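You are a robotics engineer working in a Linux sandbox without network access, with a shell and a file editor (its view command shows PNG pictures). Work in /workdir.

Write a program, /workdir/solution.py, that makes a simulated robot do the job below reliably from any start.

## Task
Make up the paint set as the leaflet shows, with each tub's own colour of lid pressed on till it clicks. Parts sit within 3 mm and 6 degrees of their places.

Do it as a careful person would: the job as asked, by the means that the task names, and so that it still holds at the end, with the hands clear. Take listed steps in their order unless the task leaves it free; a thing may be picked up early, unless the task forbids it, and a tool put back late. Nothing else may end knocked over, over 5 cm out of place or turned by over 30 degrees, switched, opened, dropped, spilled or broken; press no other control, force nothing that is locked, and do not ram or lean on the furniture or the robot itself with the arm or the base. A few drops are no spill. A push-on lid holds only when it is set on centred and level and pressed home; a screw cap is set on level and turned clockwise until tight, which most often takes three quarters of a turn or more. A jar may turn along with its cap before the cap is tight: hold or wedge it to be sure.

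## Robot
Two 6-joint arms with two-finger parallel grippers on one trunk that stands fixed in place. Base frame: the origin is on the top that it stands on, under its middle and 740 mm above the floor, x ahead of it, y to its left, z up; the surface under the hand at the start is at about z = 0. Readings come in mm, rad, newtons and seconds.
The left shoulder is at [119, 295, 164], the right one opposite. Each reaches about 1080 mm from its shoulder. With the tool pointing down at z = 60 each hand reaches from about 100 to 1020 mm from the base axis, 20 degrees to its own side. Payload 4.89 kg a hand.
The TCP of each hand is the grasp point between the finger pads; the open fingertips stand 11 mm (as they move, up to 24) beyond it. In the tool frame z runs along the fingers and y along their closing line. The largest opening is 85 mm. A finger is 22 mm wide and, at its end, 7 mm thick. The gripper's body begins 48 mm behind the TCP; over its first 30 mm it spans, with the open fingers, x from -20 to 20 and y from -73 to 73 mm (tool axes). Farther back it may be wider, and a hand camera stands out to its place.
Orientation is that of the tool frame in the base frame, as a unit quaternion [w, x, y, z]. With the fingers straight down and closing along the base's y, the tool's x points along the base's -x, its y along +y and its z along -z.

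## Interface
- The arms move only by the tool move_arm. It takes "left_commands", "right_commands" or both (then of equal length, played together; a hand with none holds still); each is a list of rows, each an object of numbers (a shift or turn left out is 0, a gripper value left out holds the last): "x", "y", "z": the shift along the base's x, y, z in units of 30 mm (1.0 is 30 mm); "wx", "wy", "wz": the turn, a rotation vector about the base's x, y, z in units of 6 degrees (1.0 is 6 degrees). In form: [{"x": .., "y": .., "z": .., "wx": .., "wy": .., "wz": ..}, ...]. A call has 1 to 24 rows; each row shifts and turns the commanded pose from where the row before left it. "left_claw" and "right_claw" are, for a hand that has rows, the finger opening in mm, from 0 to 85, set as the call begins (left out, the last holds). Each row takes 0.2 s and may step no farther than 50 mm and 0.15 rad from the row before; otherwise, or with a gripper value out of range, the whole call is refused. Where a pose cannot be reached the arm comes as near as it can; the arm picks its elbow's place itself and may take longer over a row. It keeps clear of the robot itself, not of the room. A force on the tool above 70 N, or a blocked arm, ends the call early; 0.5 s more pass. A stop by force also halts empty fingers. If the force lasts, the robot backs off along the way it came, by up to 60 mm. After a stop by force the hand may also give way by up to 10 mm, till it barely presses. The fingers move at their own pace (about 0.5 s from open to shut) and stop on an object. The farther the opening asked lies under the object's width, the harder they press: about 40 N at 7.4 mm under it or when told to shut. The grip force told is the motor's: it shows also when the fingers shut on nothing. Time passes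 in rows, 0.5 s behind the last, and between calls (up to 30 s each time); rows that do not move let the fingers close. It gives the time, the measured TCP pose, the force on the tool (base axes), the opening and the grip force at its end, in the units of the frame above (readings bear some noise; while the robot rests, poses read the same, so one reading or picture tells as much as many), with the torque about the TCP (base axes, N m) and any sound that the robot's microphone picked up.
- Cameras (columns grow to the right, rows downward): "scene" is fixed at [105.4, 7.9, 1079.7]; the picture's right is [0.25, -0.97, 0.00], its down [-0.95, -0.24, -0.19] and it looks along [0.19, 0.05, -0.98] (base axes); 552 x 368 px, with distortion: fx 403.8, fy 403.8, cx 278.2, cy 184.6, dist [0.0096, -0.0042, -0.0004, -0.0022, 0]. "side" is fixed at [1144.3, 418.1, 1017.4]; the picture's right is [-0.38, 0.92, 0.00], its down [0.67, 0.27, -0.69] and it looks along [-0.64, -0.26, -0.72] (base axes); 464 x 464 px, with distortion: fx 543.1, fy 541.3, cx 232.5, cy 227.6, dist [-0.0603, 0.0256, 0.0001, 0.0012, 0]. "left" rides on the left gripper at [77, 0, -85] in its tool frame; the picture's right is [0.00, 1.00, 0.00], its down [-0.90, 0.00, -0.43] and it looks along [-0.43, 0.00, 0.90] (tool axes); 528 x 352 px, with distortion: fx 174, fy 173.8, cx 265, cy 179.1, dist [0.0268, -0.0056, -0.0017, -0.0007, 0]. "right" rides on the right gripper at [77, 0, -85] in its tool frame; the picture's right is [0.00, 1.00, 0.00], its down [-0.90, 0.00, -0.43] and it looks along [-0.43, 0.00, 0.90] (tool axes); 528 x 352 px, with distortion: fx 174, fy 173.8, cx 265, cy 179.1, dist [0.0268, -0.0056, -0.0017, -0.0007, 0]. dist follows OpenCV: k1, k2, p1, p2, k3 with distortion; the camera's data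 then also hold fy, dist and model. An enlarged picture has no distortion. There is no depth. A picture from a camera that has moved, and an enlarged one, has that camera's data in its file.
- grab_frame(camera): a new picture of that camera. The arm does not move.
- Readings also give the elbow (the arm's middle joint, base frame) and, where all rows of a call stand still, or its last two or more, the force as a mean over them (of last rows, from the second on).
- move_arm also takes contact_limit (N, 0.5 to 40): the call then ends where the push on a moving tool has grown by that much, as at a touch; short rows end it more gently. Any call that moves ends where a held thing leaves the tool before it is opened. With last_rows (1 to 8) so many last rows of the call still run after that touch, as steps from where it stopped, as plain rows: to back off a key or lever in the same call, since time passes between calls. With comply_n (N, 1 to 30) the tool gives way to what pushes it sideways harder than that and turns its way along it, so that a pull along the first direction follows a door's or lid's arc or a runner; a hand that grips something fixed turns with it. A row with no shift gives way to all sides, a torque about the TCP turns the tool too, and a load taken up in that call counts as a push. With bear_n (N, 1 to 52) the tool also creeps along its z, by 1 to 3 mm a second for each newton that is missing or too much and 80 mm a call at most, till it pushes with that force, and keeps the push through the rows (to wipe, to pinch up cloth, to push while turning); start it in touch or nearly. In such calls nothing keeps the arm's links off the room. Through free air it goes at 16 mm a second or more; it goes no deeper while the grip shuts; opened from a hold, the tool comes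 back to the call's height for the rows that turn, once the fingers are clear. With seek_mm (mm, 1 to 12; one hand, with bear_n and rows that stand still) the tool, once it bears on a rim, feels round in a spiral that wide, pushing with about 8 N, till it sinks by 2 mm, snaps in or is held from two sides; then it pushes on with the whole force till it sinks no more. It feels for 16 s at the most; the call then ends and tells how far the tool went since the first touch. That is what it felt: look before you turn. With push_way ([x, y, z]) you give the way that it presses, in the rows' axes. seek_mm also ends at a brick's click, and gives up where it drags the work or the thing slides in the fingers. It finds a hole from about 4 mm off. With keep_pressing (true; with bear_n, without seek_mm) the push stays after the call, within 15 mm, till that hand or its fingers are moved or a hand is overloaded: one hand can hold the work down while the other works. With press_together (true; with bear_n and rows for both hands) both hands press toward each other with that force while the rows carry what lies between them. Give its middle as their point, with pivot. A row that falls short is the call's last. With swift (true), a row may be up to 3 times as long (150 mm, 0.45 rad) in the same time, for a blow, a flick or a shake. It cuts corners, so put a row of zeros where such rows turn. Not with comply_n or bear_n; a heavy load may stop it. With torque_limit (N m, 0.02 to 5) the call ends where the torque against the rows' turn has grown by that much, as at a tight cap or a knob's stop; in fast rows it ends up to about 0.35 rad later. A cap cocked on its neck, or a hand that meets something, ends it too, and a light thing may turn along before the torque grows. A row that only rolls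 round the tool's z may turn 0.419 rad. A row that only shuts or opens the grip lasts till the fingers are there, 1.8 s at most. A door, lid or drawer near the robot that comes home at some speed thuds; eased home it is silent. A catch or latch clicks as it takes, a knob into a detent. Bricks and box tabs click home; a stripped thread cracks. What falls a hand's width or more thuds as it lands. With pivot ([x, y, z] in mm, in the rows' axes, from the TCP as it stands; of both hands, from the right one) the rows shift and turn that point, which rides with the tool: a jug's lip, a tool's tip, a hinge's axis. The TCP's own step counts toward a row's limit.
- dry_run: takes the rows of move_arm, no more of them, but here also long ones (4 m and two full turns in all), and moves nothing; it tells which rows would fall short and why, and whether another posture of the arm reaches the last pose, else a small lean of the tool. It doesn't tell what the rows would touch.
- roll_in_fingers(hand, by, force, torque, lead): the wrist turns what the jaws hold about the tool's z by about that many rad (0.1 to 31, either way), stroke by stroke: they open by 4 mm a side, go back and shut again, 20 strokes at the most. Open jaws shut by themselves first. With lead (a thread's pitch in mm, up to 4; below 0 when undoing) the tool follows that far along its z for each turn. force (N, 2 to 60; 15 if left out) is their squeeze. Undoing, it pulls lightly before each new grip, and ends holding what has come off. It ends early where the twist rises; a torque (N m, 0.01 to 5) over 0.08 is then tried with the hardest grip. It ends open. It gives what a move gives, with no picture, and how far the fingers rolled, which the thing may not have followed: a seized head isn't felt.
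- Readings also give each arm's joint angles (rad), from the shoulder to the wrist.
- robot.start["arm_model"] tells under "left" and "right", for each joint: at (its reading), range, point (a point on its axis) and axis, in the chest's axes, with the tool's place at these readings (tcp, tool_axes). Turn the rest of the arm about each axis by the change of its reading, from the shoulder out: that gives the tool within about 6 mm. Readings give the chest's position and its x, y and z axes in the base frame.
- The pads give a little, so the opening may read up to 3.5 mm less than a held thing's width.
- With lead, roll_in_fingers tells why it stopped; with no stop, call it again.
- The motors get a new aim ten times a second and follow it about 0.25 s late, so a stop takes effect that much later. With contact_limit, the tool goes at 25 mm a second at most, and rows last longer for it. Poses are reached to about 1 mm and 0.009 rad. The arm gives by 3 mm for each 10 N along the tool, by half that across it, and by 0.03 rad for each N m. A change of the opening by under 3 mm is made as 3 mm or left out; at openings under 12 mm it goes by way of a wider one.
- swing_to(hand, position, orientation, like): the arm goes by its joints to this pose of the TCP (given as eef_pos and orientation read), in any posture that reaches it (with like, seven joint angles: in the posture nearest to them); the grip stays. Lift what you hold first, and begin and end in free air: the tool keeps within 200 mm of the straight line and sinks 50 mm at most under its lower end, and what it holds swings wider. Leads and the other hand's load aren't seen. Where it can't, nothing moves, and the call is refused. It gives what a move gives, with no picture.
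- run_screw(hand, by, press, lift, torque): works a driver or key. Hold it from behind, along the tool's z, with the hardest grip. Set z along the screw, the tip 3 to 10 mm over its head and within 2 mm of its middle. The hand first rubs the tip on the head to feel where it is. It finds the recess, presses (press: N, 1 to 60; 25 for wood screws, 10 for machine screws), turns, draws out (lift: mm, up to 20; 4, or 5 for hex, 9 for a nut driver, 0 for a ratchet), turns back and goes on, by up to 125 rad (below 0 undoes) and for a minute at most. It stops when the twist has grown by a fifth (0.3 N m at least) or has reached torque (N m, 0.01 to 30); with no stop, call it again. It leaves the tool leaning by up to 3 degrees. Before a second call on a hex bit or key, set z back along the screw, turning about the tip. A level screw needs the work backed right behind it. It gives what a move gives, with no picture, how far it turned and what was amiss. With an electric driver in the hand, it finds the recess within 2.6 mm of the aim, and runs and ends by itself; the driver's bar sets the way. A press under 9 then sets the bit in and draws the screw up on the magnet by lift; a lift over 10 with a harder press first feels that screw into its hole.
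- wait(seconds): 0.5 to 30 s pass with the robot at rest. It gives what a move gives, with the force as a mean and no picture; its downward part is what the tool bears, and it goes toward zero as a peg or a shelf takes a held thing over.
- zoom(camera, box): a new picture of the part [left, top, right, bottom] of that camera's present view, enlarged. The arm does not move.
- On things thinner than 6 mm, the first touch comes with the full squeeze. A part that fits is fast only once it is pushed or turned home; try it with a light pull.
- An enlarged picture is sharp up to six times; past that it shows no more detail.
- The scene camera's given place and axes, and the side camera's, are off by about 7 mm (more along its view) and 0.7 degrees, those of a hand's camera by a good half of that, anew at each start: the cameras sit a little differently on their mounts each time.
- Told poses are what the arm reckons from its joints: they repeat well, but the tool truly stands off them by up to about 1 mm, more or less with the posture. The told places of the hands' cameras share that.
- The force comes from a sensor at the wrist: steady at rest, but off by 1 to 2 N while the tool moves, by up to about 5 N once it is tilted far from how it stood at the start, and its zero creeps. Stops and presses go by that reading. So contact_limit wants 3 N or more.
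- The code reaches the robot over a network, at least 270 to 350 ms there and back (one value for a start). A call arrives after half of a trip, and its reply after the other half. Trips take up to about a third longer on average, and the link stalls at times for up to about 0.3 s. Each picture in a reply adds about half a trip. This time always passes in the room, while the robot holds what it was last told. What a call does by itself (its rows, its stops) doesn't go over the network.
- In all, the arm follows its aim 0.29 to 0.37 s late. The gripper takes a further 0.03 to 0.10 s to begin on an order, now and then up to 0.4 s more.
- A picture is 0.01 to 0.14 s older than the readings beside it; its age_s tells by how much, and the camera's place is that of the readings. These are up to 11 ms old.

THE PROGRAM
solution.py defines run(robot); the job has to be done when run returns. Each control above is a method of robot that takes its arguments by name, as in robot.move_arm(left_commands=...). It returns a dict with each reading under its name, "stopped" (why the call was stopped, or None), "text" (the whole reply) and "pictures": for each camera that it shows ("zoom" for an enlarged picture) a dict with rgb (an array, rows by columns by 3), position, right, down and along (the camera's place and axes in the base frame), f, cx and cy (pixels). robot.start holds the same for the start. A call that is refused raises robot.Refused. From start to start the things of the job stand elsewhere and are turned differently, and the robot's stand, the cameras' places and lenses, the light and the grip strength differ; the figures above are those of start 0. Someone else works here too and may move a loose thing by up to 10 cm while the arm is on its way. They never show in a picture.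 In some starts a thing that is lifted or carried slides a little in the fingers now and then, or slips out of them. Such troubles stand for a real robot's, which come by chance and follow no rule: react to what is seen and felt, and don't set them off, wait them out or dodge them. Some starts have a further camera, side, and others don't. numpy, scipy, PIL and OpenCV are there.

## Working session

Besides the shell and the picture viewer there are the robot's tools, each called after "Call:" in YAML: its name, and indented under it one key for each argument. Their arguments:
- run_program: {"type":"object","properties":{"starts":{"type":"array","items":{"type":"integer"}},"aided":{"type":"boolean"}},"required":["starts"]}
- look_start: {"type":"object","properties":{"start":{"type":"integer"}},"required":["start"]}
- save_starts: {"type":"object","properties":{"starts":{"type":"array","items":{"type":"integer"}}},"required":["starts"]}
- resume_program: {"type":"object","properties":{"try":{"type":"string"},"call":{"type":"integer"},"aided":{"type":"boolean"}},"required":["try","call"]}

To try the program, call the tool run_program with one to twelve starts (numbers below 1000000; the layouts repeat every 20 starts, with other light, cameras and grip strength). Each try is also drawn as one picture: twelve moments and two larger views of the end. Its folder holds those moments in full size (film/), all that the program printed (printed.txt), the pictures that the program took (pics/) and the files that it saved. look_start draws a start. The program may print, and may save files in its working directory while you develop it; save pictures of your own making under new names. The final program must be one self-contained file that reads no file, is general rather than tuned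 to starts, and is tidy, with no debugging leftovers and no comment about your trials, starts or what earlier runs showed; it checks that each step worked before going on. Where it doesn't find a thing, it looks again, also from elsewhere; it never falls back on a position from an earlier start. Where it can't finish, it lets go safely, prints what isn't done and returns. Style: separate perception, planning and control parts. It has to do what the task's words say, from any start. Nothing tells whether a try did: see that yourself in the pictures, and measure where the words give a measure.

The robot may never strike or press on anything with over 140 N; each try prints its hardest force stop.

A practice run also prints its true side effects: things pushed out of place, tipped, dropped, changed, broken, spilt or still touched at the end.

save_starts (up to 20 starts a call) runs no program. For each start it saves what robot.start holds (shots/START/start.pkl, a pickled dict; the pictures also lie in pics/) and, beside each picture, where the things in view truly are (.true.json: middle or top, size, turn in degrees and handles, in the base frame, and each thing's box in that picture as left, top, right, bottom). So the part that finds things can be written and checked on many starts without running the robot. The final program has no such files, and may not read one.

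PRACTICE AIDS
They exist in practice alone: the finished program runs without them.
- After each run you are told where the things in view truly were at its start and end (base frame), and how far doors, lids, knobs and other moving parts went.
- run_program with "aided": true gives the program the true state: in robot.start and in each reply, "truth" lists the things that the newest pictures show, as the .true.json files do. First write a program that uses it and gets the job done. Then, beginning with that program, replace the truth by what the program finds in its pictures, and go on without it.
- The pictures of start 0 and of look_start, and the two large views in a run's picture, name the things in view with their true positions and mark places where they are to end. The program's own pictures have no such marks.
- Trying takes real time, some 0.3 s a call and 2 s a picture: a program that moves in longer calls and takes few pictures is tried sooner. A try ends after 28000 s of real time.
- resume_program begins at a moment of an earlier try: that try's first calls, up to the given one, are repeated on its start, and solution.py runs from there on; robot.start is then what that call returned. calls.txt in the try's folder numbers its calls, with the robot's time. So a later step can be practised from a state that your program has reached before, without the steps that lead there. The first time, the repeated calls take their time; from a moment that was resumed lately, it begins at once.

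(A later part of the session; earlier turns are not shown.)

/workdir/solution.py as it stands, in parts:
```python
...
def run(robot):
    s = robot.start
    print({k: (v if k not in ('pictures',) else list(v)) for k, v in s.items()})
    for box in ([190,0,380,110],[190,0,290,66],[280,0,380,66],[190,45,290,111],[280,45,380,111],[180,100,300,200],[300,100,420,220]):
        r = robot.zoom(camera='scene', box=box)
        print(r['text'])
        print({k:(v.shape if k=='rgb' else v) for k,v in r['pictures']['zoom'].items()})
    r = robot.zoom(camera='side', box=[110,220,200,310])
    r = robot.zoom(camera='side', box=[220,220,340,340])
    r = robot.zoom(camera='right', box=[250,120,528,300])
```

View /workdir/runs/002_start0/pics/001_zoom.png

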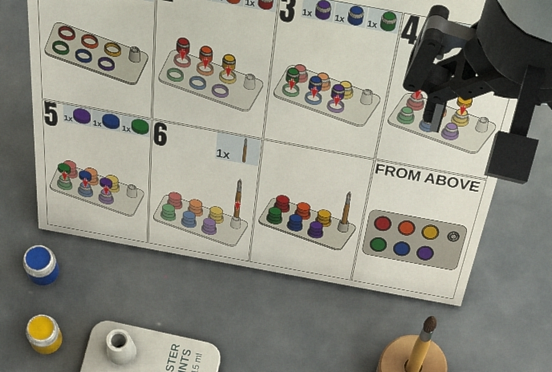

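View /workdir/runs/002_start0/pics/002_zoom.png

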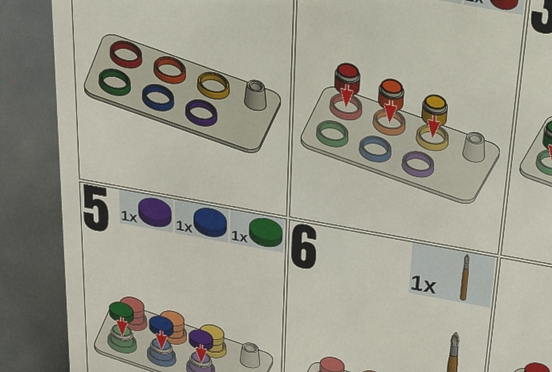

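View /workdir/runs/002_start0/pics/005_zoom.png

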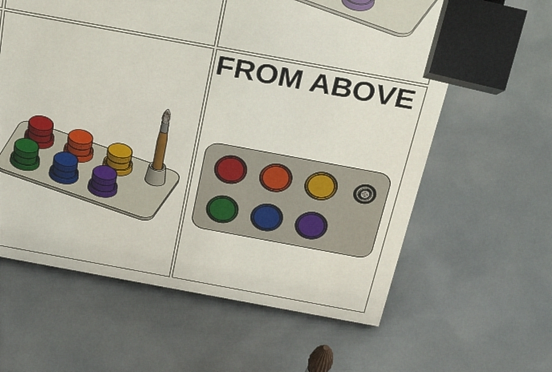

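View /workdir/runs/002_start0/pics/006_zoom.png

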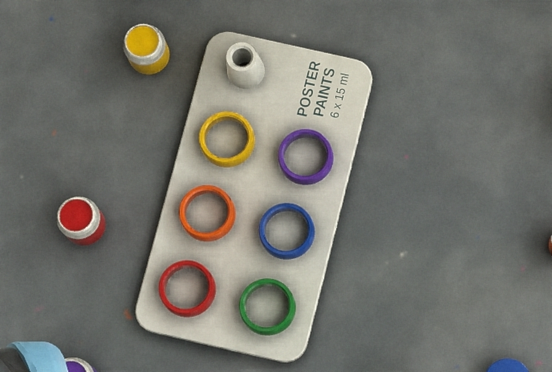

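View /workdir/runs/002_start0/pics/008_zoom.png

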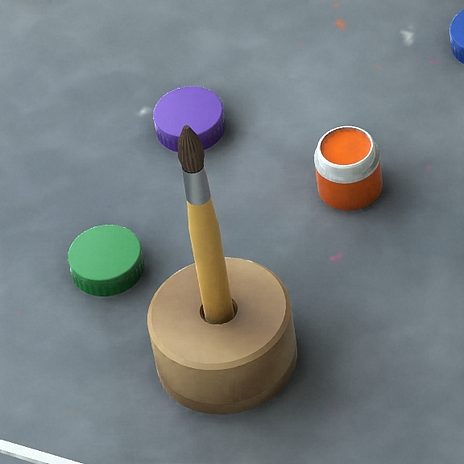

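View /workdir/runs/002_start0/pics/009_zoom.png

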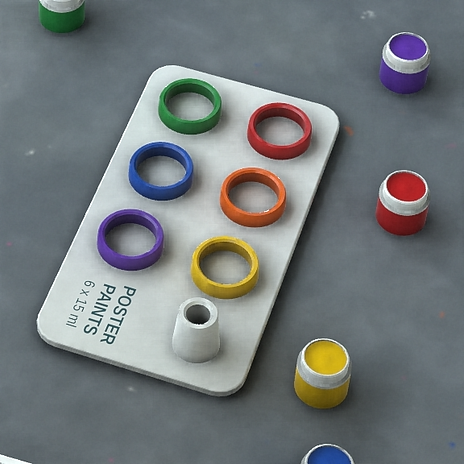

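View /workdir/runs/002_start0/film.png

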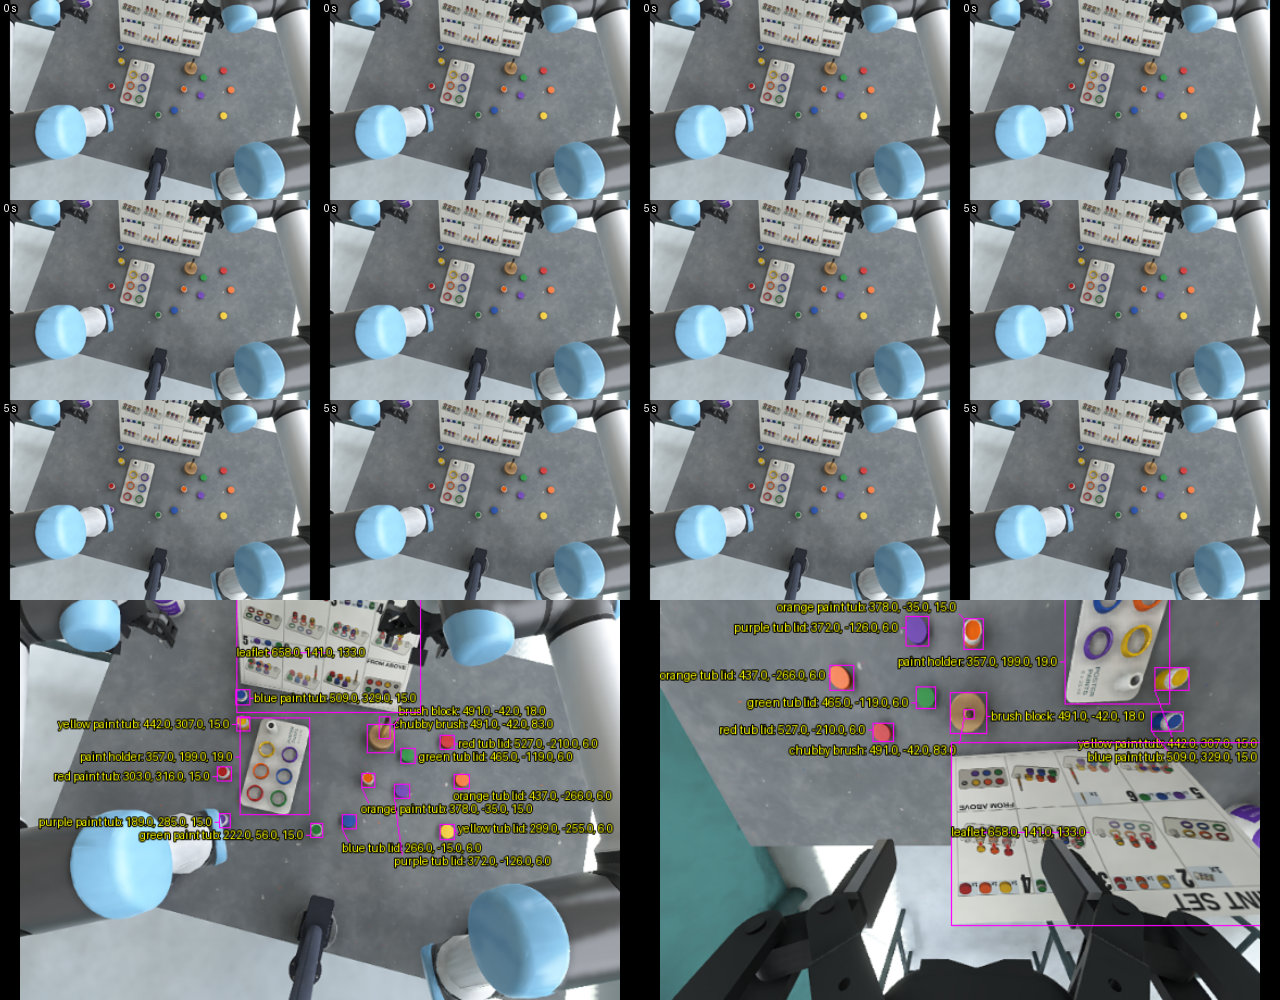

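```bash
cd /workdir && mkdir -p dev tmp && cat > dev/mont.py <<'EOF'
import sys, cv2, numpy as np
def montage(files, out, cols=2, scale=1.0, labels=True):
    ims=[]
    for f in files:
        im = cv2.imread(f) if isinstance(f,str) else f
        if im is None: continue
        if scale!=1: im=cv2.resize(im,None,fx=scale,fy=scale,interpolation=cv2.INTER_CUBIC if scale>1 else cv2.INTER_AREA)
        if labels and isinstance(f,str): cv2.putText(im,f[-34:],(4,14),0,0.45,(0,255,255),1)
        ims.append(im)
    h=max(i.shape[0] for i in ims); w=max(i.shape[1] for i in ims)
    rows=(len(ims)+cols-1)//cols
    M=np.zeros((rows*h,cols*w,3),np.uint8)
    for k,i in enumerate(ims):
        r,c=divmod(k,cols); M[r*h:r*h+i.shape[0],c*w:c*w+i.shape[1]]=i
    cv2.imwrite(out,M)
if __name__=='__main__':
    montage(sys.argv[4:],sys.argv[1],int(sys.argv[2]),float(sys.argv[3]))
EOF
python3 dev/mont.py tmp/m1.png 3 1 shots/{1,2,3,4,5,6,7,8,9}/pics/000_scene.png
python3 - <<'EOF'
import pickle, json, numpy as np
for s in range(10):
    d=pickle.load(open(f'/workdir/shots/{s}/start.pkl','rb'))
    print('START',s, d['left_eef_pos'], d['right_eef_pos'], d['left_orientation'], d['right_orientation'], d['chest position'], list(d['pictures']))
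    print('  sh', d['arm_model']['left']['point'][0], d['arm_model']['right']['point'][0], d['chest axes'])
    for c,p in d['pictures'].items():
        print('   ',c,p['rgb'].shape,p['position'],p['along'],p['f'])
    T={}
    for c in d['pictures']:
        for t in json.load(open(f'/workdir/shots/{s}/pics/000_{c}.true.json'))['things']:
            T[t['name']]=t
    print('   ', '; '.join(f"{n.replace('paint ','').replace('tub lid','lid')} {[int(v) for v in t['centre']]}" + (f" y{t['yaw']} {t['size']}" if 'tub' not in n or 'red' in n else '') for n,t in T.items()))
EOF
```

```text
START 0 [487.5, 473.6, 267.8] [558.9, -48.3, 342.3] [0.0, 0.0, 1.0, 0.0] [0.0, 0.0, 1.0, 0.001] [-0.0, -0.1, 163.9] ['scene', 'right', 'left', 'side']
  sh [60.0, 420.0, 0.0] [60.0, -420.0, 0.0] [[1.0, 0.0, 0.0], [0.0, 1.0, 0.0], [0.0, 0.0, 1.0]]
    scene (368, 552, 3) [ 105.4    7.9 1079.7] [ 0.1879  0.0482 -0.981 ] 403.8
    right (352, 528, 3) [482.3 -48.7 426.5] [ 0.4296  0.0014 -0.9031] 174.0
    left (352, 528, 3) [411.5 473.5 352.7] [ 4.296e-01 -4.000e-04 -9.030e-01] 174.0
    side (464, 464, 3) [1144.3  418.1 1017.4] [-0.6395 -0.2631 -0.7223] 543.1
    holder [357, 199, 19] y1.0 [236.0, 128.0, 38.0]; red tub [303, 316, 15] y59.0 [31.0, 31.0, 30.0]; orange tub [378, -35, 15]; yellow tub [442, 307, 15]; green tub [222, 56, 15]; blue tub [509, 329, 15]; purple tub [189, 285, 15]; chubby brush [491, -42, 83] y-88.0 [13.0, 13.0, 149.0]; red lid [527, -210, 6] y110.0 [34.0, 34.0, 12.0]; orange lid [437, -266, 6]; yellow lid [299, -255, 6]; green lid [465, -119, 6]; blue lid [266, -15, 6]; purple lid [372, -126, 6]; brush block [491, -42, 18] y-88.0 [64.0, 64.0, 35.0]; leaflet [658, 141, 133] y-87.0 [420.0, 193.0, 265.0]
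START 1 [482.5, 398.2, 340.4] [557.1, -69.2, 323.7] [0.0, 0.0, 1.0, 0.0] [0.0, 0.0, 1.0, 0.0] [-0.2, -0.1, 164.1] ['scene', 'right', 'left', 'side']
  sh [60.0, 420.0, 0.0] [60.0, -420.0, 0.0] [[1.0, 0.0, 0.0], [0.0, 1.0, 0.0], [0.0, 0.0, 1.0]]
    scene (368, 552, 3) [  49.9  356.9 1012.2] [ 0.3425 -0.2356 -0.9095] 415.7
    right (352, 528, 3) [480.1 -69.2 407.8] [ 4.326e-01 -6.000e-04 -9.015e-01] 174.0
    left (352, 528, 3) [405.1 397.9 425.2] [ 0.4312 -0.0013 -0.9022] 174.0
    side (464, 464, 3) [895.8 444.9 686.3] [-0.6254 -0.3911 -0.6753] 450.0
    holder [188, 152, 19] y150.0 [236.0, 128.0, 38.0]; red tub [444, 269, 15] y7.0 [31.0, 31.0, 30.0]; orange tub [181, 385, 15]; yellow tub [395, 345, 15]; green tub [205, 309, 15]; blue tub [383, 130, 15]; purple tub [465, 163, 15]; chubby brush [400, 4, 83] y-110.0 [13.0, 13.0, 149.0]; red lid [119, -40, 6] y165.0 [34.0, 34.0, 12.0]; orange lid [506, -110, 6]; yellow lid [291, -60, 6]; green lid [535, -2, 6]; blue lid [441, -198, 6]; purple lid [253, -173, 6]; leaflet [634, 255, 133] y-93.0 [420.0, 193.0, 265.0]; brush block [400, 4, 18] y-110.0 [64.0, 64.0, 35.0]
START 2 [632.7, 304.6, 278.3] [641.6, -348.0, 278.2] [0.001, 0.001, 1.0, 0.0] [-0.001, 0.0, 1.0, 0.0] [-0.0, -0.0, 164.0] ['scene', 'right', 'left', 'side']
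  sh [60.0, 420.0, 0.0] [60.0, -420.0, 0.0] [[1.0, 0.0, 0.0], [0.0, 1.0, 0.0], [0.0, 0.0, 1.0]]
    scene (368, 552, 3) [  82.    23.5 1099. ] [ 0.2376 -0.0288 -0.9709] 351.9
    right (352, 528, 3) [ 564.8 -347.7  362.2] [ 4.293e-01 -9.000e-04 -9.031e-01] 174.0
    left (352, 528, 3) [555.5 303.9 363.2] [ 4.308e-01 -9.000e-04 -9.024e-01] 174.0
    side (464, 464, 3) [1124.2 -125.6 1171.9] [-0.6102  0.1144 -0.7839] 544.9
    holder [360, 0, 19] y-90.0 [236.0, 128.0, 38.0]; red tub [382, 240, 15] y35.0 [31.0, 31.0, 30.0]; orange tub [499, 40, 15]; yellow tub [498, 175, 15]; green tub [443, 345, 15]; blue tub [146, 17, 15]; purple tub [312, 273, 15]; chubby brush [486, -79, 83] y-87.0 [13.0, 13.0, 149.0]; red lid [490, 115, 6] y-67.0 [34.0, 34.0, 12.0]; orange lid [213, -185, 6]; yellow lid [225, 33, 6]; green lid [289, -209, 6]; blue lid [286, -276, 6]; purple lid [219, -57, 6]; leaflet [674, 93, 133] y-87.0 [420.0, 193.0, 265.0]; sealed thickener tub [720, 540, 40]
START 3 [642.1, 408.9, 254.9] [554.6, -89.1, 308.3] [0.0, 0.0, 1.0, 0.0] [0.001, 0.0, 1.0, 0.001] [-0.1, 0.2, 164.0] ['scene', 'right', 'left', 'side']
  sh [60.0, 420.0, 0.0] [60.0, -420.0, 0.0] [[1.0, -0.0002, 0.0], [0.0002, 1.0, 0.0], [0.0, 0.0, 1.0]]
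    scene (368, 552, 3) [  85.6    2.9 1066.8] [ 0.2531  0.1556 -0.9548] 341.4
    right (352, 528, 3) [477.6 -89.2 392.3] [ 4.315e-01  3.000e-04 -9.022e-01] 174.0
    left (352, 528, 3) [565.9 409.6 339.9] [ 4.290e-01 -9.000e-04 -9.033e-01] 174.0
    side (464, 464, 3) [983.7 348.7 744.4] [-0.6938 -0.2846 -0.6616] 510.2
    holder [235, 129, 19] y-57.0 [236.0, 128.0, 38.0]; red tub [423, 220, 15] y121.0 [31.0, 31.0, 30.0]; orange tub [504, 229, 15]; yellow tub [257, 322, 15]; green tub [401, 275, 15]; blue tub [487, 105, 15]; purple tub [418, 49, 15]; chubby brush [515, -67, 83] y-95.0 [13.0, 13.0, 149.0]; red lid [361, -196, 6] y178.0 [34.0, 34.0, 12.0]; orange lid [287, -77, 6]; yellow lid [207, -154, 6]; green lid [220, -239, 6]; blue lid [407, -69, 6]; purple lid [437, -210, 6]; sealed thickener tub [720, 590, 40]; brush block [515, -67, 18] y-95.0 [64.0, 64.0, 35.0]
START 4 [585.9, 445.5, 321.2] [558.3, -55.3, 301.2] [0.0, 0.0, 1.0, 0.0] [0.0, 0.001, 1.0, 0.001] [0.1, 0.1, 163.9] ['scene', 'right', 'left', 'side']
  sh [60.0, 420.0, 0.0] [60.0, -420.0, 0.0] [[1.0, -0.0002, 0.0], [0.0002, 1.0, 0.0], [0.0, 0.0, 1.0]]
    scene (368, 552, 3) [ 223.1  -83.3 1152.9] [-0.007   0.1735 -0.9848] 363.5
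    right (352, 528, 3) [481.4 -55.6 385.2] [ 4.310e-01  2.000e-04 -9.023e-01] 174.0
    left (352, 528, 3) [509.8 445.6 406.2] [ 4.306e-01 -9.000e-04 -9.026e-01] 174.0
    side (464, 464, 3) [-1182.5  2146.9  1536.8] [ 0.5047 -0.7075 -0.4947] 588.6
    holder [233, 69, 19] y-96.0 [236.0, 128.0, 38.0]; red tub [228, -115, 15] y172.0 [31.0, 31.0, 30.0]; orange tub [289, 296, 15]; yellow tub [80, 220, 15]; green tub [347, 179, 15]; blue tub [422, 201, 15]; purple tub [207, 362, 15]; chubby brush [399, 14, 83] y-88.0 [13.0, 13.0, 149.0]; red lid [165, 264, 6] y4.0 [34.0, 34.0, 12.0]; orange lid [92, -85, 6]; yellow lid [346, -158, 6]; green lid [105, 130, 6]; blue lid [380, -261, 6]; purple lid [169, -144, 6]; leaflet [571, 146, 133] y-92.0 [420.0, 193.0, 265.0]; sealed thickener tub [620, 590, 40]
START 5 [676.2, 252.3, 256.8] [623.6, -328.7, 243.9] [-0.001, 0.001, 1.0, 0.0] [-0.001, 0.001, 1.0, 0.0] [-0.0, -0.0, 164.1] ['scene', 'right', 'left', 'side']
  sh [60.0, 420.0, 0.0] [60.0, -420.0, 0.0] [[1.0, -0.0002, 0.0], [0.0002, 1.0, 0.0], [0.0, 0.0, 1.0]]
    scene (368, 552, 3) [ 135.5 -109.  1063.8] [ 0.2412  0.0723 -0.9678] 322.3
    right (352, 528, 3) [ 547.  -328.8  328.2] [ 4.281e-01  7.000e-04 -9.037e-01] 174.0
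    left (352, 528, 3) [600.  253.2 341.7] [ 4.273e-01  4.000e-04 -9.041e-01] 174.0
    side (464, 464, 3) [ 992.9 -102.5  772.9] [-0.7177  0.1226 -0.6854] 368.5
    holder [199, 65, 19] y21.0 [236.0, 128.0, 38.0]; red tub [422, 65, 15] y145.0 [31.0, 31.0, 30.0]; orange tub [251, 339, 15]; yellow tub [503, 137, 15]; green tub [416, -74, 15]; blue tub [442, 233, 15]; purple tub [498, 63, 15]; chubby brush [499, -79, 83] y-84.0 [13.0, 13.0, 149.0]; red lid [546, -250, 6] y163.0 [34.0, 34.0, 12.0]; orange lid [459, -209, 6]; yellow lid [142, -96, 6]; green lid [406, -313, 6]; blue lid [218, -144, 6]; purple lid [316, -242, 6]; leaflet [672, 169, 133] y-89.0 [420.0, 193.0, 265.0]; brush block [499, -79, 18] y-84.0 [64.0, 64.0, 35.0]
START 6 [548.3, 117.6, 303.1] [553.7, -391.5, 281.2] [-0.001, 0.001, 1.0, 0.0] [0.0, -0.002, 1.0, -0.001] [-0.2, -0.1, 164.1] ['scene', 'right', 'left', 'side']
  sh [60.0, 420.0, 0.0] [60.0, -420.0, 0.0] [[1.0, -0.0002, 0.0], [0.0002, 1.0, 0.0], [0.0, 0.0, 1.0]]
    scene (368, 552, 3) [ 155.1  -14.8 1053.8] [ 0.175  -0.0467 -0.9835] 366.6
    right (352, 528, 3) [ 476.5 -391.6  365.5] [ 0.4306  0.0015 -0.9025] 174.0
    left (352, 528, 3) [472.2 117.5 388.2] [ 4.294e-01  8.000e-04 -9.031e-01] 174.0
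    side (464, 464, 3) [656.5 985.  776.3] [-0.2613 -0.7954 -0.5469] 588.6
    holder [276, -107, 19] y-177.0 [236.0, 128.0, 38.0]; red tub [132, 186, 15] y-178.0 [31.0, 31.0, 30.0]; orange tub [304, -3, 15]; yellow tub [454, 103, 15]; green tub [232, 292, 15]; blue tub [331, 288, 15]; purple tub [492, 203, 15]; chubby brush [526, -124, 83] y-99.0 [13.0, 13.0, 149.0]; red lid [247, 6, 6] y-117.0 [34.0, 34.0, 12.0]; orange lid [560, -219, 6]; yellow lid [447, -159, 6]; green lid [522, 23, 6]; blue lid [292, -252, 6]; purple lid [352, -359, 6]; leaflet [683, 106, 133] y-89.0 [420.0, 193.0, 265.0]; brush block [526, -124, 18] y-99.0 [64.0, 64.0, 35.0]
START 7 [479.2, 419.0, 315.6] [557.1, -69.1, 330.2] [0.0, 0.0, 1.0, 0.0] [0.0, 0.001, 1.0, 0.0] [0.1, 0.1, 164.0] ['scene', 'right', 'left', 'side']
  sh [60.0, 420.0, 0.0] [60.0, -420.0, 0.0] [[1.0, 0.0, 0.0], [0.0, 1.0, 0.0], [0.0, 0.0, 1.0]]
    scene (368, 552, 3) [ -26.4   -6.7 1046.5] [ 0.3029  0.0731 -0.9502] 380.1
    right (352, 528, 3) [480.4 -68.8 413.9] [ 0.4297 -0.0014 -0.9029] 174.0
    left (352, 528, 3) [401.4 419.7 400.6] [ 0.4295 -0.0011 -0.9031] 174.0
    side (464, 464, 3) [946.1 293.9 668.4] [-0.7765 -0.2029 -0.5965] 401.8
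    holder [322, 60, 19] y-88.0 [236.0, 128.0, 38.0]; red tub [316, 258, 15] y-65.0 [31.0, 31.0, 30.0]; orange tub [203, 128, 15]; yellow tub [138, 173, 15]; green tub [92, 231, 15]; blue tub [380, 290, 15]; purple tub [355, 368, 15]; chubby brush [446, -7, 83] y-85.0 [13.0, 13.0, 149.0]; red lid [440, 106, 6] y59.0 [34.0, 34.0, 12.0]; orange lid [372, -119, 6]; yellow lid [341, -258, 6]; green lid [249, -277, 6]; blue lid [196, -91, 6]; purple lid [342, -192, 6]; leaflet [601, 128, 133] y-93.0 [420.0, 193.0, 265.0]; brush block [446, -7, 18] y-85.0 [64.0, 64.0, 35.0]
START 8 [424.7, 488.6, 311.5] [466.4, 87.1, 317.6] [0.0, 0.0, 1.0, 0.0] [0.0, 0.0, 1.0, 0.001] [-0.2, 0.1, 164.1] ['scene', 'right', 'left', 'side']
  sh [60.0, 420.0, 0.0] [60.0, -420.0, 0.0] [[1.0, -0.0002, 0.0], [0.0002, 1.0, 0.0], [0.0, 0.0, 1.0]]
    scene (368, 552, 3) [  31.7  125.7 1114.7] [ 0.1243 -0.0258 -0.9919] 370.7
    right (352, 528, 3) [389.8  86.7 401.8] [ 0.4309  0.0012 -0.9024] 174.0
    left (352, 528, 3) [347.6 489.7 396.4] [ 0.4317 -0.     -0.902 ] 174.0
    side (464, 464, 3) [ 358.2 -605.9  762.6] [-0.0761  0.6551 -0.7517] 533.4
    holder [259, 94, 19] y-94.0 [236.0, 128.0, 38.0]; red tub [144, 81, 15] y-70.0 [31.0, 31.0, 30.0]; orange tub [394, 205, 15]; yellow tub [185, 270, 15]; green tub [370, 32, 15]; blue tub [353, 283, 15]; purple tub [129, 299, 15]; chubby brush [327, -144, 83] y-114.0 [13.0, 13.0, 149.0]; red lid [228, -127, 6] y-28.0 [34.0, 34.0, 12.0]; orange lid [56, 92, 6]; yellow lid [110, -65, 6]; green lid [342, -227, 6]; blue lid [172, -205, 6]; purple lid [272, -269, 6]; leaflet [576, 168, 133] y-90.0 [420.0, 193.0, 265.0]; sealed thickener tub [620, 590, 40]
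START 9 [522.7, 203.8, 335.2] [529.0, -186.9, 280.9] [0.0, 0.0, 1.0, 0.001] [0.001, 0.0, 1.0, 0.0] [-0.0, 0.1, 163.9] ['scene', 'right', 'left', 'side']
  sh [60.0, 420.0, 0.0] [60.0, -420.0, 0.0] [[1.0, 0.0, 0.0], [0.0, 1.0, 0.0], [0.0, 0.0, 1.0]]
    scene (368, 552, 3) [ -39.9   20.2 1025.2] [ 0.3243  0.0144 -0.9459] 376.7
    right (352, 528, 3) [ 452.1 -186.7  365. ] [ 0.4317 -0.0011 -0.9021] 174.0
    left (352, 528, 3) [445.8 204.5 419.8] [ 4.305e-01  3.000e-04 -9.025e-01] 174.0
    side (464, 464, 3) [ 560.2 -597.8  618.1] [-0.3942  0.6655 -0.6338] 523.7
    holder [221, 45, 19] y-92.0 [236.0, 128.0, 38.0]; red tub [215, 349, 15] y4.0 [31.0, 31.0, 30.0]; orange tub [32, 151, 15]; yellow tub [101, 14, 15]; green tub [380, 105, 15]; blue tub [367, 314, 15]; purple tub [171, 258, 15]; chubby brush [348, 31, 83] y-99.0 [13.0, 13.0, 149.0]; red lid [361, -131, 6] y15.0 [34.0, 34.0, 12.0]; orange lid [220, -214, 6]; yellow lid [380, -195, 6]; green lid [271, 244, 6]; blue lid [72, -81, 6]; purple lid [96, -143, 6]; leaflet [517, 178, 133] y-88.0 [420.0, 193.0, 265.0]; brush block [348, 31, 18] y-99.0 [64.0, 64.0, 35.0]
```

View /workdir/tmp/m1.png

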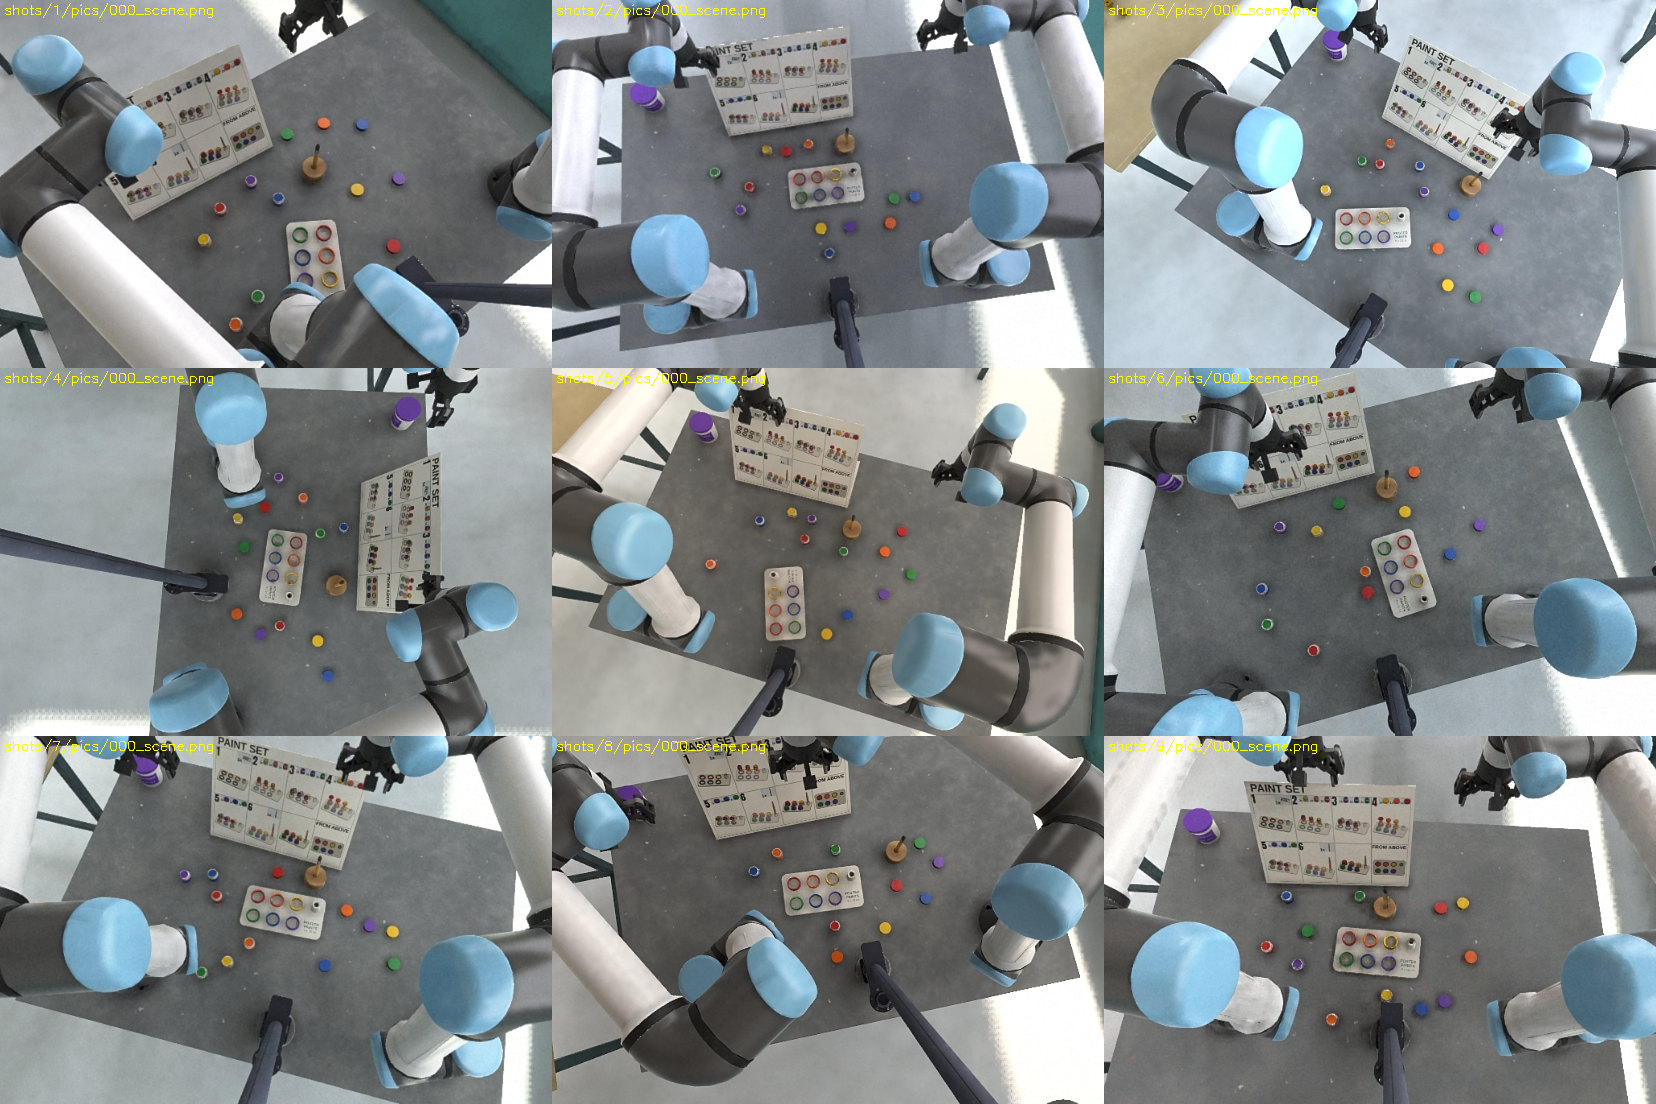

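```bash
cd /workdir && python3 dev/mont.py tmp/m1.png 3 1.15 shots/{1,2,3,4,5,6,7,8,9}/pics/000_side.png
```

```text
(no output)
```

View /workdir/tmp/m1.png

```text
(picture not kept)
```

```bash
cd /workdir && python3 - <<'EOF'
import pickle, json, numpy as np
np.set_printoptions(precision=4, suppress=True, linewidth=150)
for s in (0,2):
    d=pickle.load(open(f'/workdir/shots/{s}/start.pkl','rb'))
    for h in ('left','right'):
        m=d['arm_model'][h]
        print(s,h)
        for k in m: print('  ',k,m[k])
    print({k:(v if k!='rgb' else v.dtype) for k,v in d['pictures']['left'].items()})
EOF
python3 dev/mont.py tmp/m1.png 3 1 shots/{2,5,9}/pics/000_left.png shots/{2,5,9}/pics/000_right.png
```

```text
0 left
   at [-0.44139, -0.17959, 0.0, 1.93574, 1.75615, 1.57062, -0.44122]
   range [[-2.96706, 2.96706], [-1.65806, 1.95477], [0.0, 0.0], [0.03491, 2.86234], [-1.15192, 4.76475], [-2.96706, 2.96706], [-3.05433, 3.05433]]
   point [[60.0, 420.0, 0.0], [119.0, 295.2, 0.0], [119.0, 295.2, 0.0], [-5.6, 381.2, 418.2], [342.7, 545.9, 345.9], [397.0, 431.0, 345.9], [487.4, 473.7, 245.9]]
   axis [[0.0, 0.0, -1.0], [-0.4273, 0.9041, 0.0], [0.0, 0.0, 0.0], [-0.4273, 0.9041, 0.0], [0.4273, -0.9041, 0.0], [0.9041, 0.4273, -0.0002], [0.0001, 0.0002, 1.0]]
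   slides [False, False, False, False, False, False, False]
   tcp [487.4, 473.7, 103.9]
   tool_axes [[-1.0, -0.0002, 0.0001], [-0.0002, 1.0, -0.0002], [-0.0001, -0.0002, -1.0]]
0 right
   at [0.42237, 0.27559, 0.0, 1.26641, 1.542, 1.56957, 0.4222]
   range [[-2.96706, 2.96706], [-1.65806, 1.95477], [0.0, 0.0], [0.03491, 2.86234], [-1.15192, 4.76475], [-2.96706, 2.96706], [-3.05433, 3.05433]]
   point [[60.0, -420.0, 0.0], [3.4, -294.1, 0.0], [3.4, -294.1, 0.0], [162.6, -366.2, 409.0], [520.0, -205.6, 420.3], [467.9, -89.7, 420.3], [559.1, -48.6, 320.3]]
   axis [[0.0, 0.0, 1.0], [-0.41, 0.9121, 0.0], [0.0, 0.0, 0.0], [-0.41, 0.9121, 0.0], [0.41, -0.9121, 0.0], [-0.9121, -0.41, -0.0001], [-0.0004, 0.0011, -1.0]]
   slides [False, False, False, False, False, False, False]
   tcp [559.0, -48.5, 178.3]
   tool_axes [[-1.0, -0.0002, 0.0004], [-0.0002, 1.0, 0.0011], [-0.0004, 0.0011, -1.0]]
{'position': array([411.5, 473.5, 352.7]), 'right': array([-0.001 ,  1.    , -0.0009]), 'down': array([0.903 , 0.0012, 0.4296]), 'along': array([ 0.4296, -0.0004, -0.903 ]), 'f': 174.0, 'cx': 265.0, 'cy': 179.1, 'fy': 173.8, 'dist': array([ 0.0268, -0.0056, -0.0017, -0.0007,  0.    ]), 'model': 'radial', 'age_s': 0.033, 'rgb': dtype('uint8')}
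2 left
   at [-0.03281, 0.19199, 0.0, 1.53484, 1.72788, 1.57062, -0.03368]
   range [[-2.96706, 2.96706], [-1.65806, 1.95477], [0.0, 0.0], [0.03491, 2.86234], [-1.15192, 4.76475], [-2.96706, 2.96706], [-3.05433, 3.05433]]
   point [[60.0, 420.0, 0.0], [64.5, 282.1, 0.0], [64.5, 282.1, 0.0], [141.3, 415.7, 417.2], [528.3, 428.3, 356.3], [532.5, 301.4, 356.3], [632.5, 304.7, 256.4]]
   axis [[0.0, 0.0, -1.0], [-0.0327, 0.9995, 0.0], [0.0, 0.0, 0.0], [-0.0327, 0.9995, 0.0], [0.0327, -0.9995, 0.0], [0.9995, 0.0327, 0.0011], [-0.0011, 0.0002, 1.0]]
   slides [False, False, False, False, False, False, False]
   tcp [632.7, 304.6, 114.4]
   tool_axes [[-1.0, 0.001, -0.0011], [0.001, 1.0, -0.0002], [0.0011, -0.0002, -1.0]]
2 right
   at [-0.10699, 0.19792, 0.0, 1.52751, 1.72439, 1.57149, -0.10647]
   range [[-2.96706, 2.96706], [-1.65806, 1.95477], [0.0, 0.0], [0.03491, 2.86234], [-1.15192, 4.76475], [-2.96706, 2.96706], [-3.05433, 3.05433]]
   point [[60.0, -420.0, 0.0], [74.7, -282.8, 0.0], [74.7, -282.8, 0.0], [143.8, -422.0, 416.7], [528.9, -463.3, 356.4], [542.5, -337.0, 356.4], [641.8, -347.7, 256.3]]
   axis [[0.0, 0.0, 1.0], [0.1067, 0.9943, 0.0], [0.0, 0.0, 0.0], [0.1067, 0.9943, 0.0], [-0.1067, -0.9943, 0.0], [-0.9943, 0.1067, 0.001], [-0.001, -0.0006, -1.0]]
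   slides [False, False, False, False, False, False, False]
   tcp [641.7, -347.8, 114.2]
   tool_axes [[-1.0, 0.0005, 0.001], [0.0005, 1.0, -0.0006], [-0.001, -0.0006, -1.0]]
{'position': array([555.5, 303.9, 363.2]), 'right': array([ 0.0017,  1.    , -0.0002]), 'down': array([ 0.9024, -0.0014,  0.4308]), 'along': array([ 0.4308, -0.0009, -0.9024]), 'f': 174.0, 'cx': 265.0, 'cy': 179.1, 'fy': 173.8, 'dist': array([ 0.0268, -0.0056, -0.0017, -0.0007,  0.    ]), 'model': 'radial', 'age_s': 0.045, 'rgb': dtype('uint8')}
```

View /workdir/tmp/m1.png

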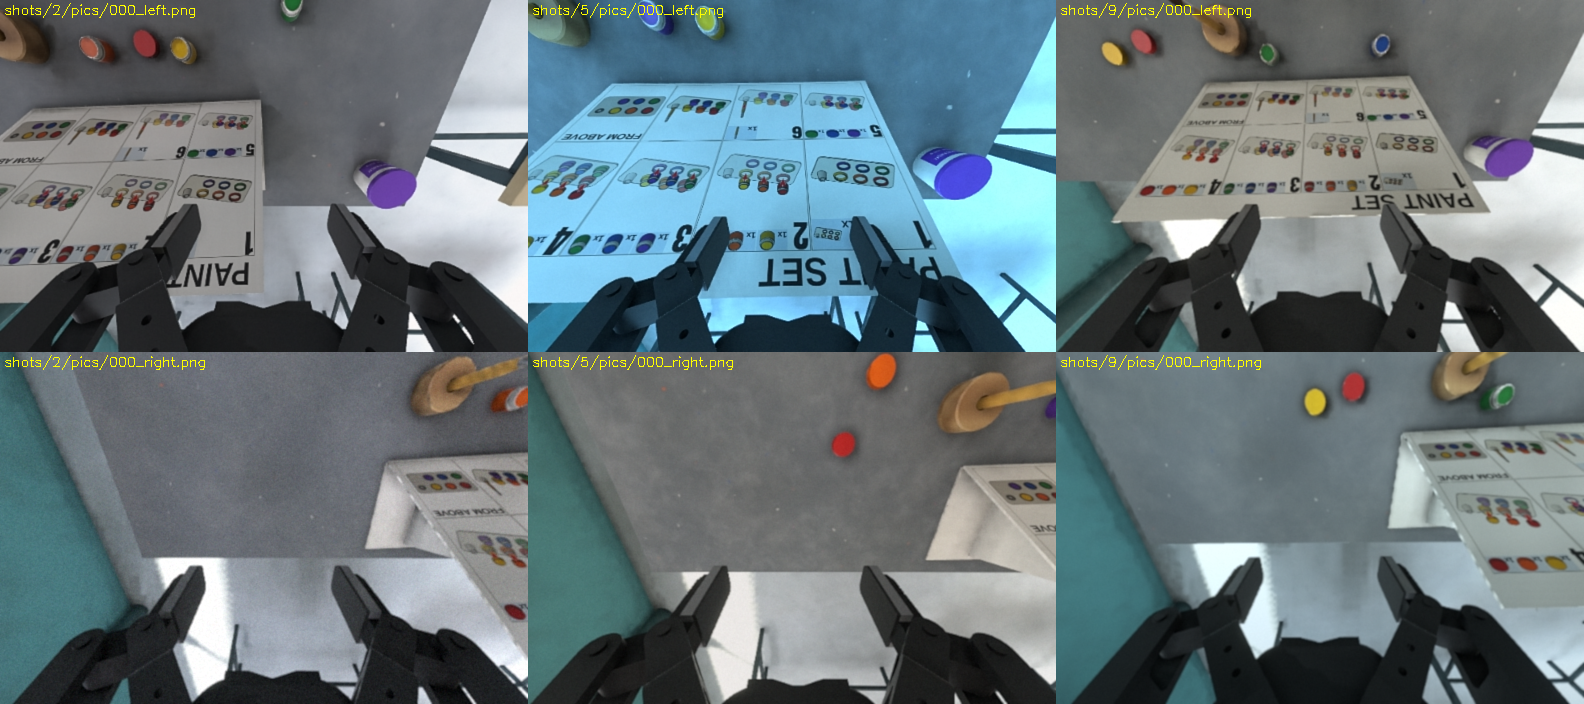

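```bash
cd /workdir && cat > dev/util.py <<'EOF'
import pickle, json, numpy as np, cv2, glob, os
np.set_printoptions(precision=3, suppress=True, linewidth=160)
def start(s): return pickle.load(open(f'/workdir/shots/{s}/start.pkl','rb'))
def truth(s):
    T={}
    for f in glob.glob(f'/workdir/shots/{s}/pics/*.true.json'):
        for t in json.load(open(f))['things']: T[t['name']]=t
    return T
def loadpic(png):
    p=json.load(open(png[:-4]+'.json'))
    for k in ('position','right','down','along','dist'):
        if k in p: p[k]=np.array(p[k],float)
    p['rgb']=cv2.imread(png)[:,:,::-1].copy()
    return p
def proj(p,X):
    X=np.atleast_2d(np.asarray(X,float))-p['position']
    z=X@p['along']; x=X@p['right']/z; y=X@p['down']/z
    if 'dist' in p:
        k1,k2,p1,p2,k3=p['dist']; r=x*x+y*y; g=1+k1*r+k2*r*r+k3*r**3
        x,y=x*g+2*p1*x*y+p2*(r+2*x*x), y*g+p1*(r+2*y*y)+2*p2*x*y
    return np.c_[p['cx']+p['f']*x, p['cy']+p.get('fy',p['f'])*y]
def ray(p,uv):
    uv=np.atleast_2d(np.asarray(uv,float))
    K=np.array([[p['f'],0,p['cx']],[0,p.get('fy',p['f']),p['cy']],[0,0,1]])
    n=cv2.undistortPoints(uv[:,None,:],K,np.array(p.get('dist',np.zeros(5)),float))[:,0]
    d=n[:,:1]*p['right']+n[:,1:]*p['down']+p['along']
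    return d/np.linalg.norm(d,axis=1,keepdims=True)
def hit(p,uv,z):
    d=ray(p,uv); return p['position']+d*((z-p['position'][2])/d[:,2])[:,None]
def tri(obs):
    A=np.zeros((3,3)); b=np.zeros(3)
    for p,uv in obs:
        d=ray(p,uv)[0]; M=np.eye(3)-np.outer(d,d); A+=M; b+=M@p['position']
    return np.linalg.solve(A,b)
EOF
python3 - <<'EOF'
import sys; sys.path.insert(0,'/workdir/dev')
from util import *
from mont import montage
ims=[]
for s,c in [(6,'side'),(8,'side'),(9,'side'),(1,'side'),(9,'scene'),(4,'scene')]:
    p=start(s)['pictures'][c]; S=4
    im=cv2.resize(p['rgb'][:,:,::-1],None,fx=S,fy=S,interpolation=cv2.INTER_CUBIC)
    def line(a,b,col):
        u=(proj(p,[a,b])+.5)*S; cv2.line(im,tuple(u[0].astype(int)),tuple(u[1].astype(int)),col,1)
    for z in (0,100):
        for x in (-100,-50,0,50,100): 
            if z==0 or x in(0,100): line([x,-50,z],[x,50,z],(0,255,255) if z==0 else (0,255,0))
        line([-100,0,z],[100,0,z],(0,255,255) if z==0 else (0,255,0))
    line([0,0,0],[0,0,300],(0,0,255))
    u=(proj(p,[0,0,80])[0]*S).astype(int)
    im=cv2.copyMakeBorder(im,300,300,300,300,0)
    ims.append(im[u[1]:u[1]+560,u[0]:u[0]+560])
montage(ims,'/workdir/tmp/m1.png',3)
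EOF
```

```text
(no output)
```

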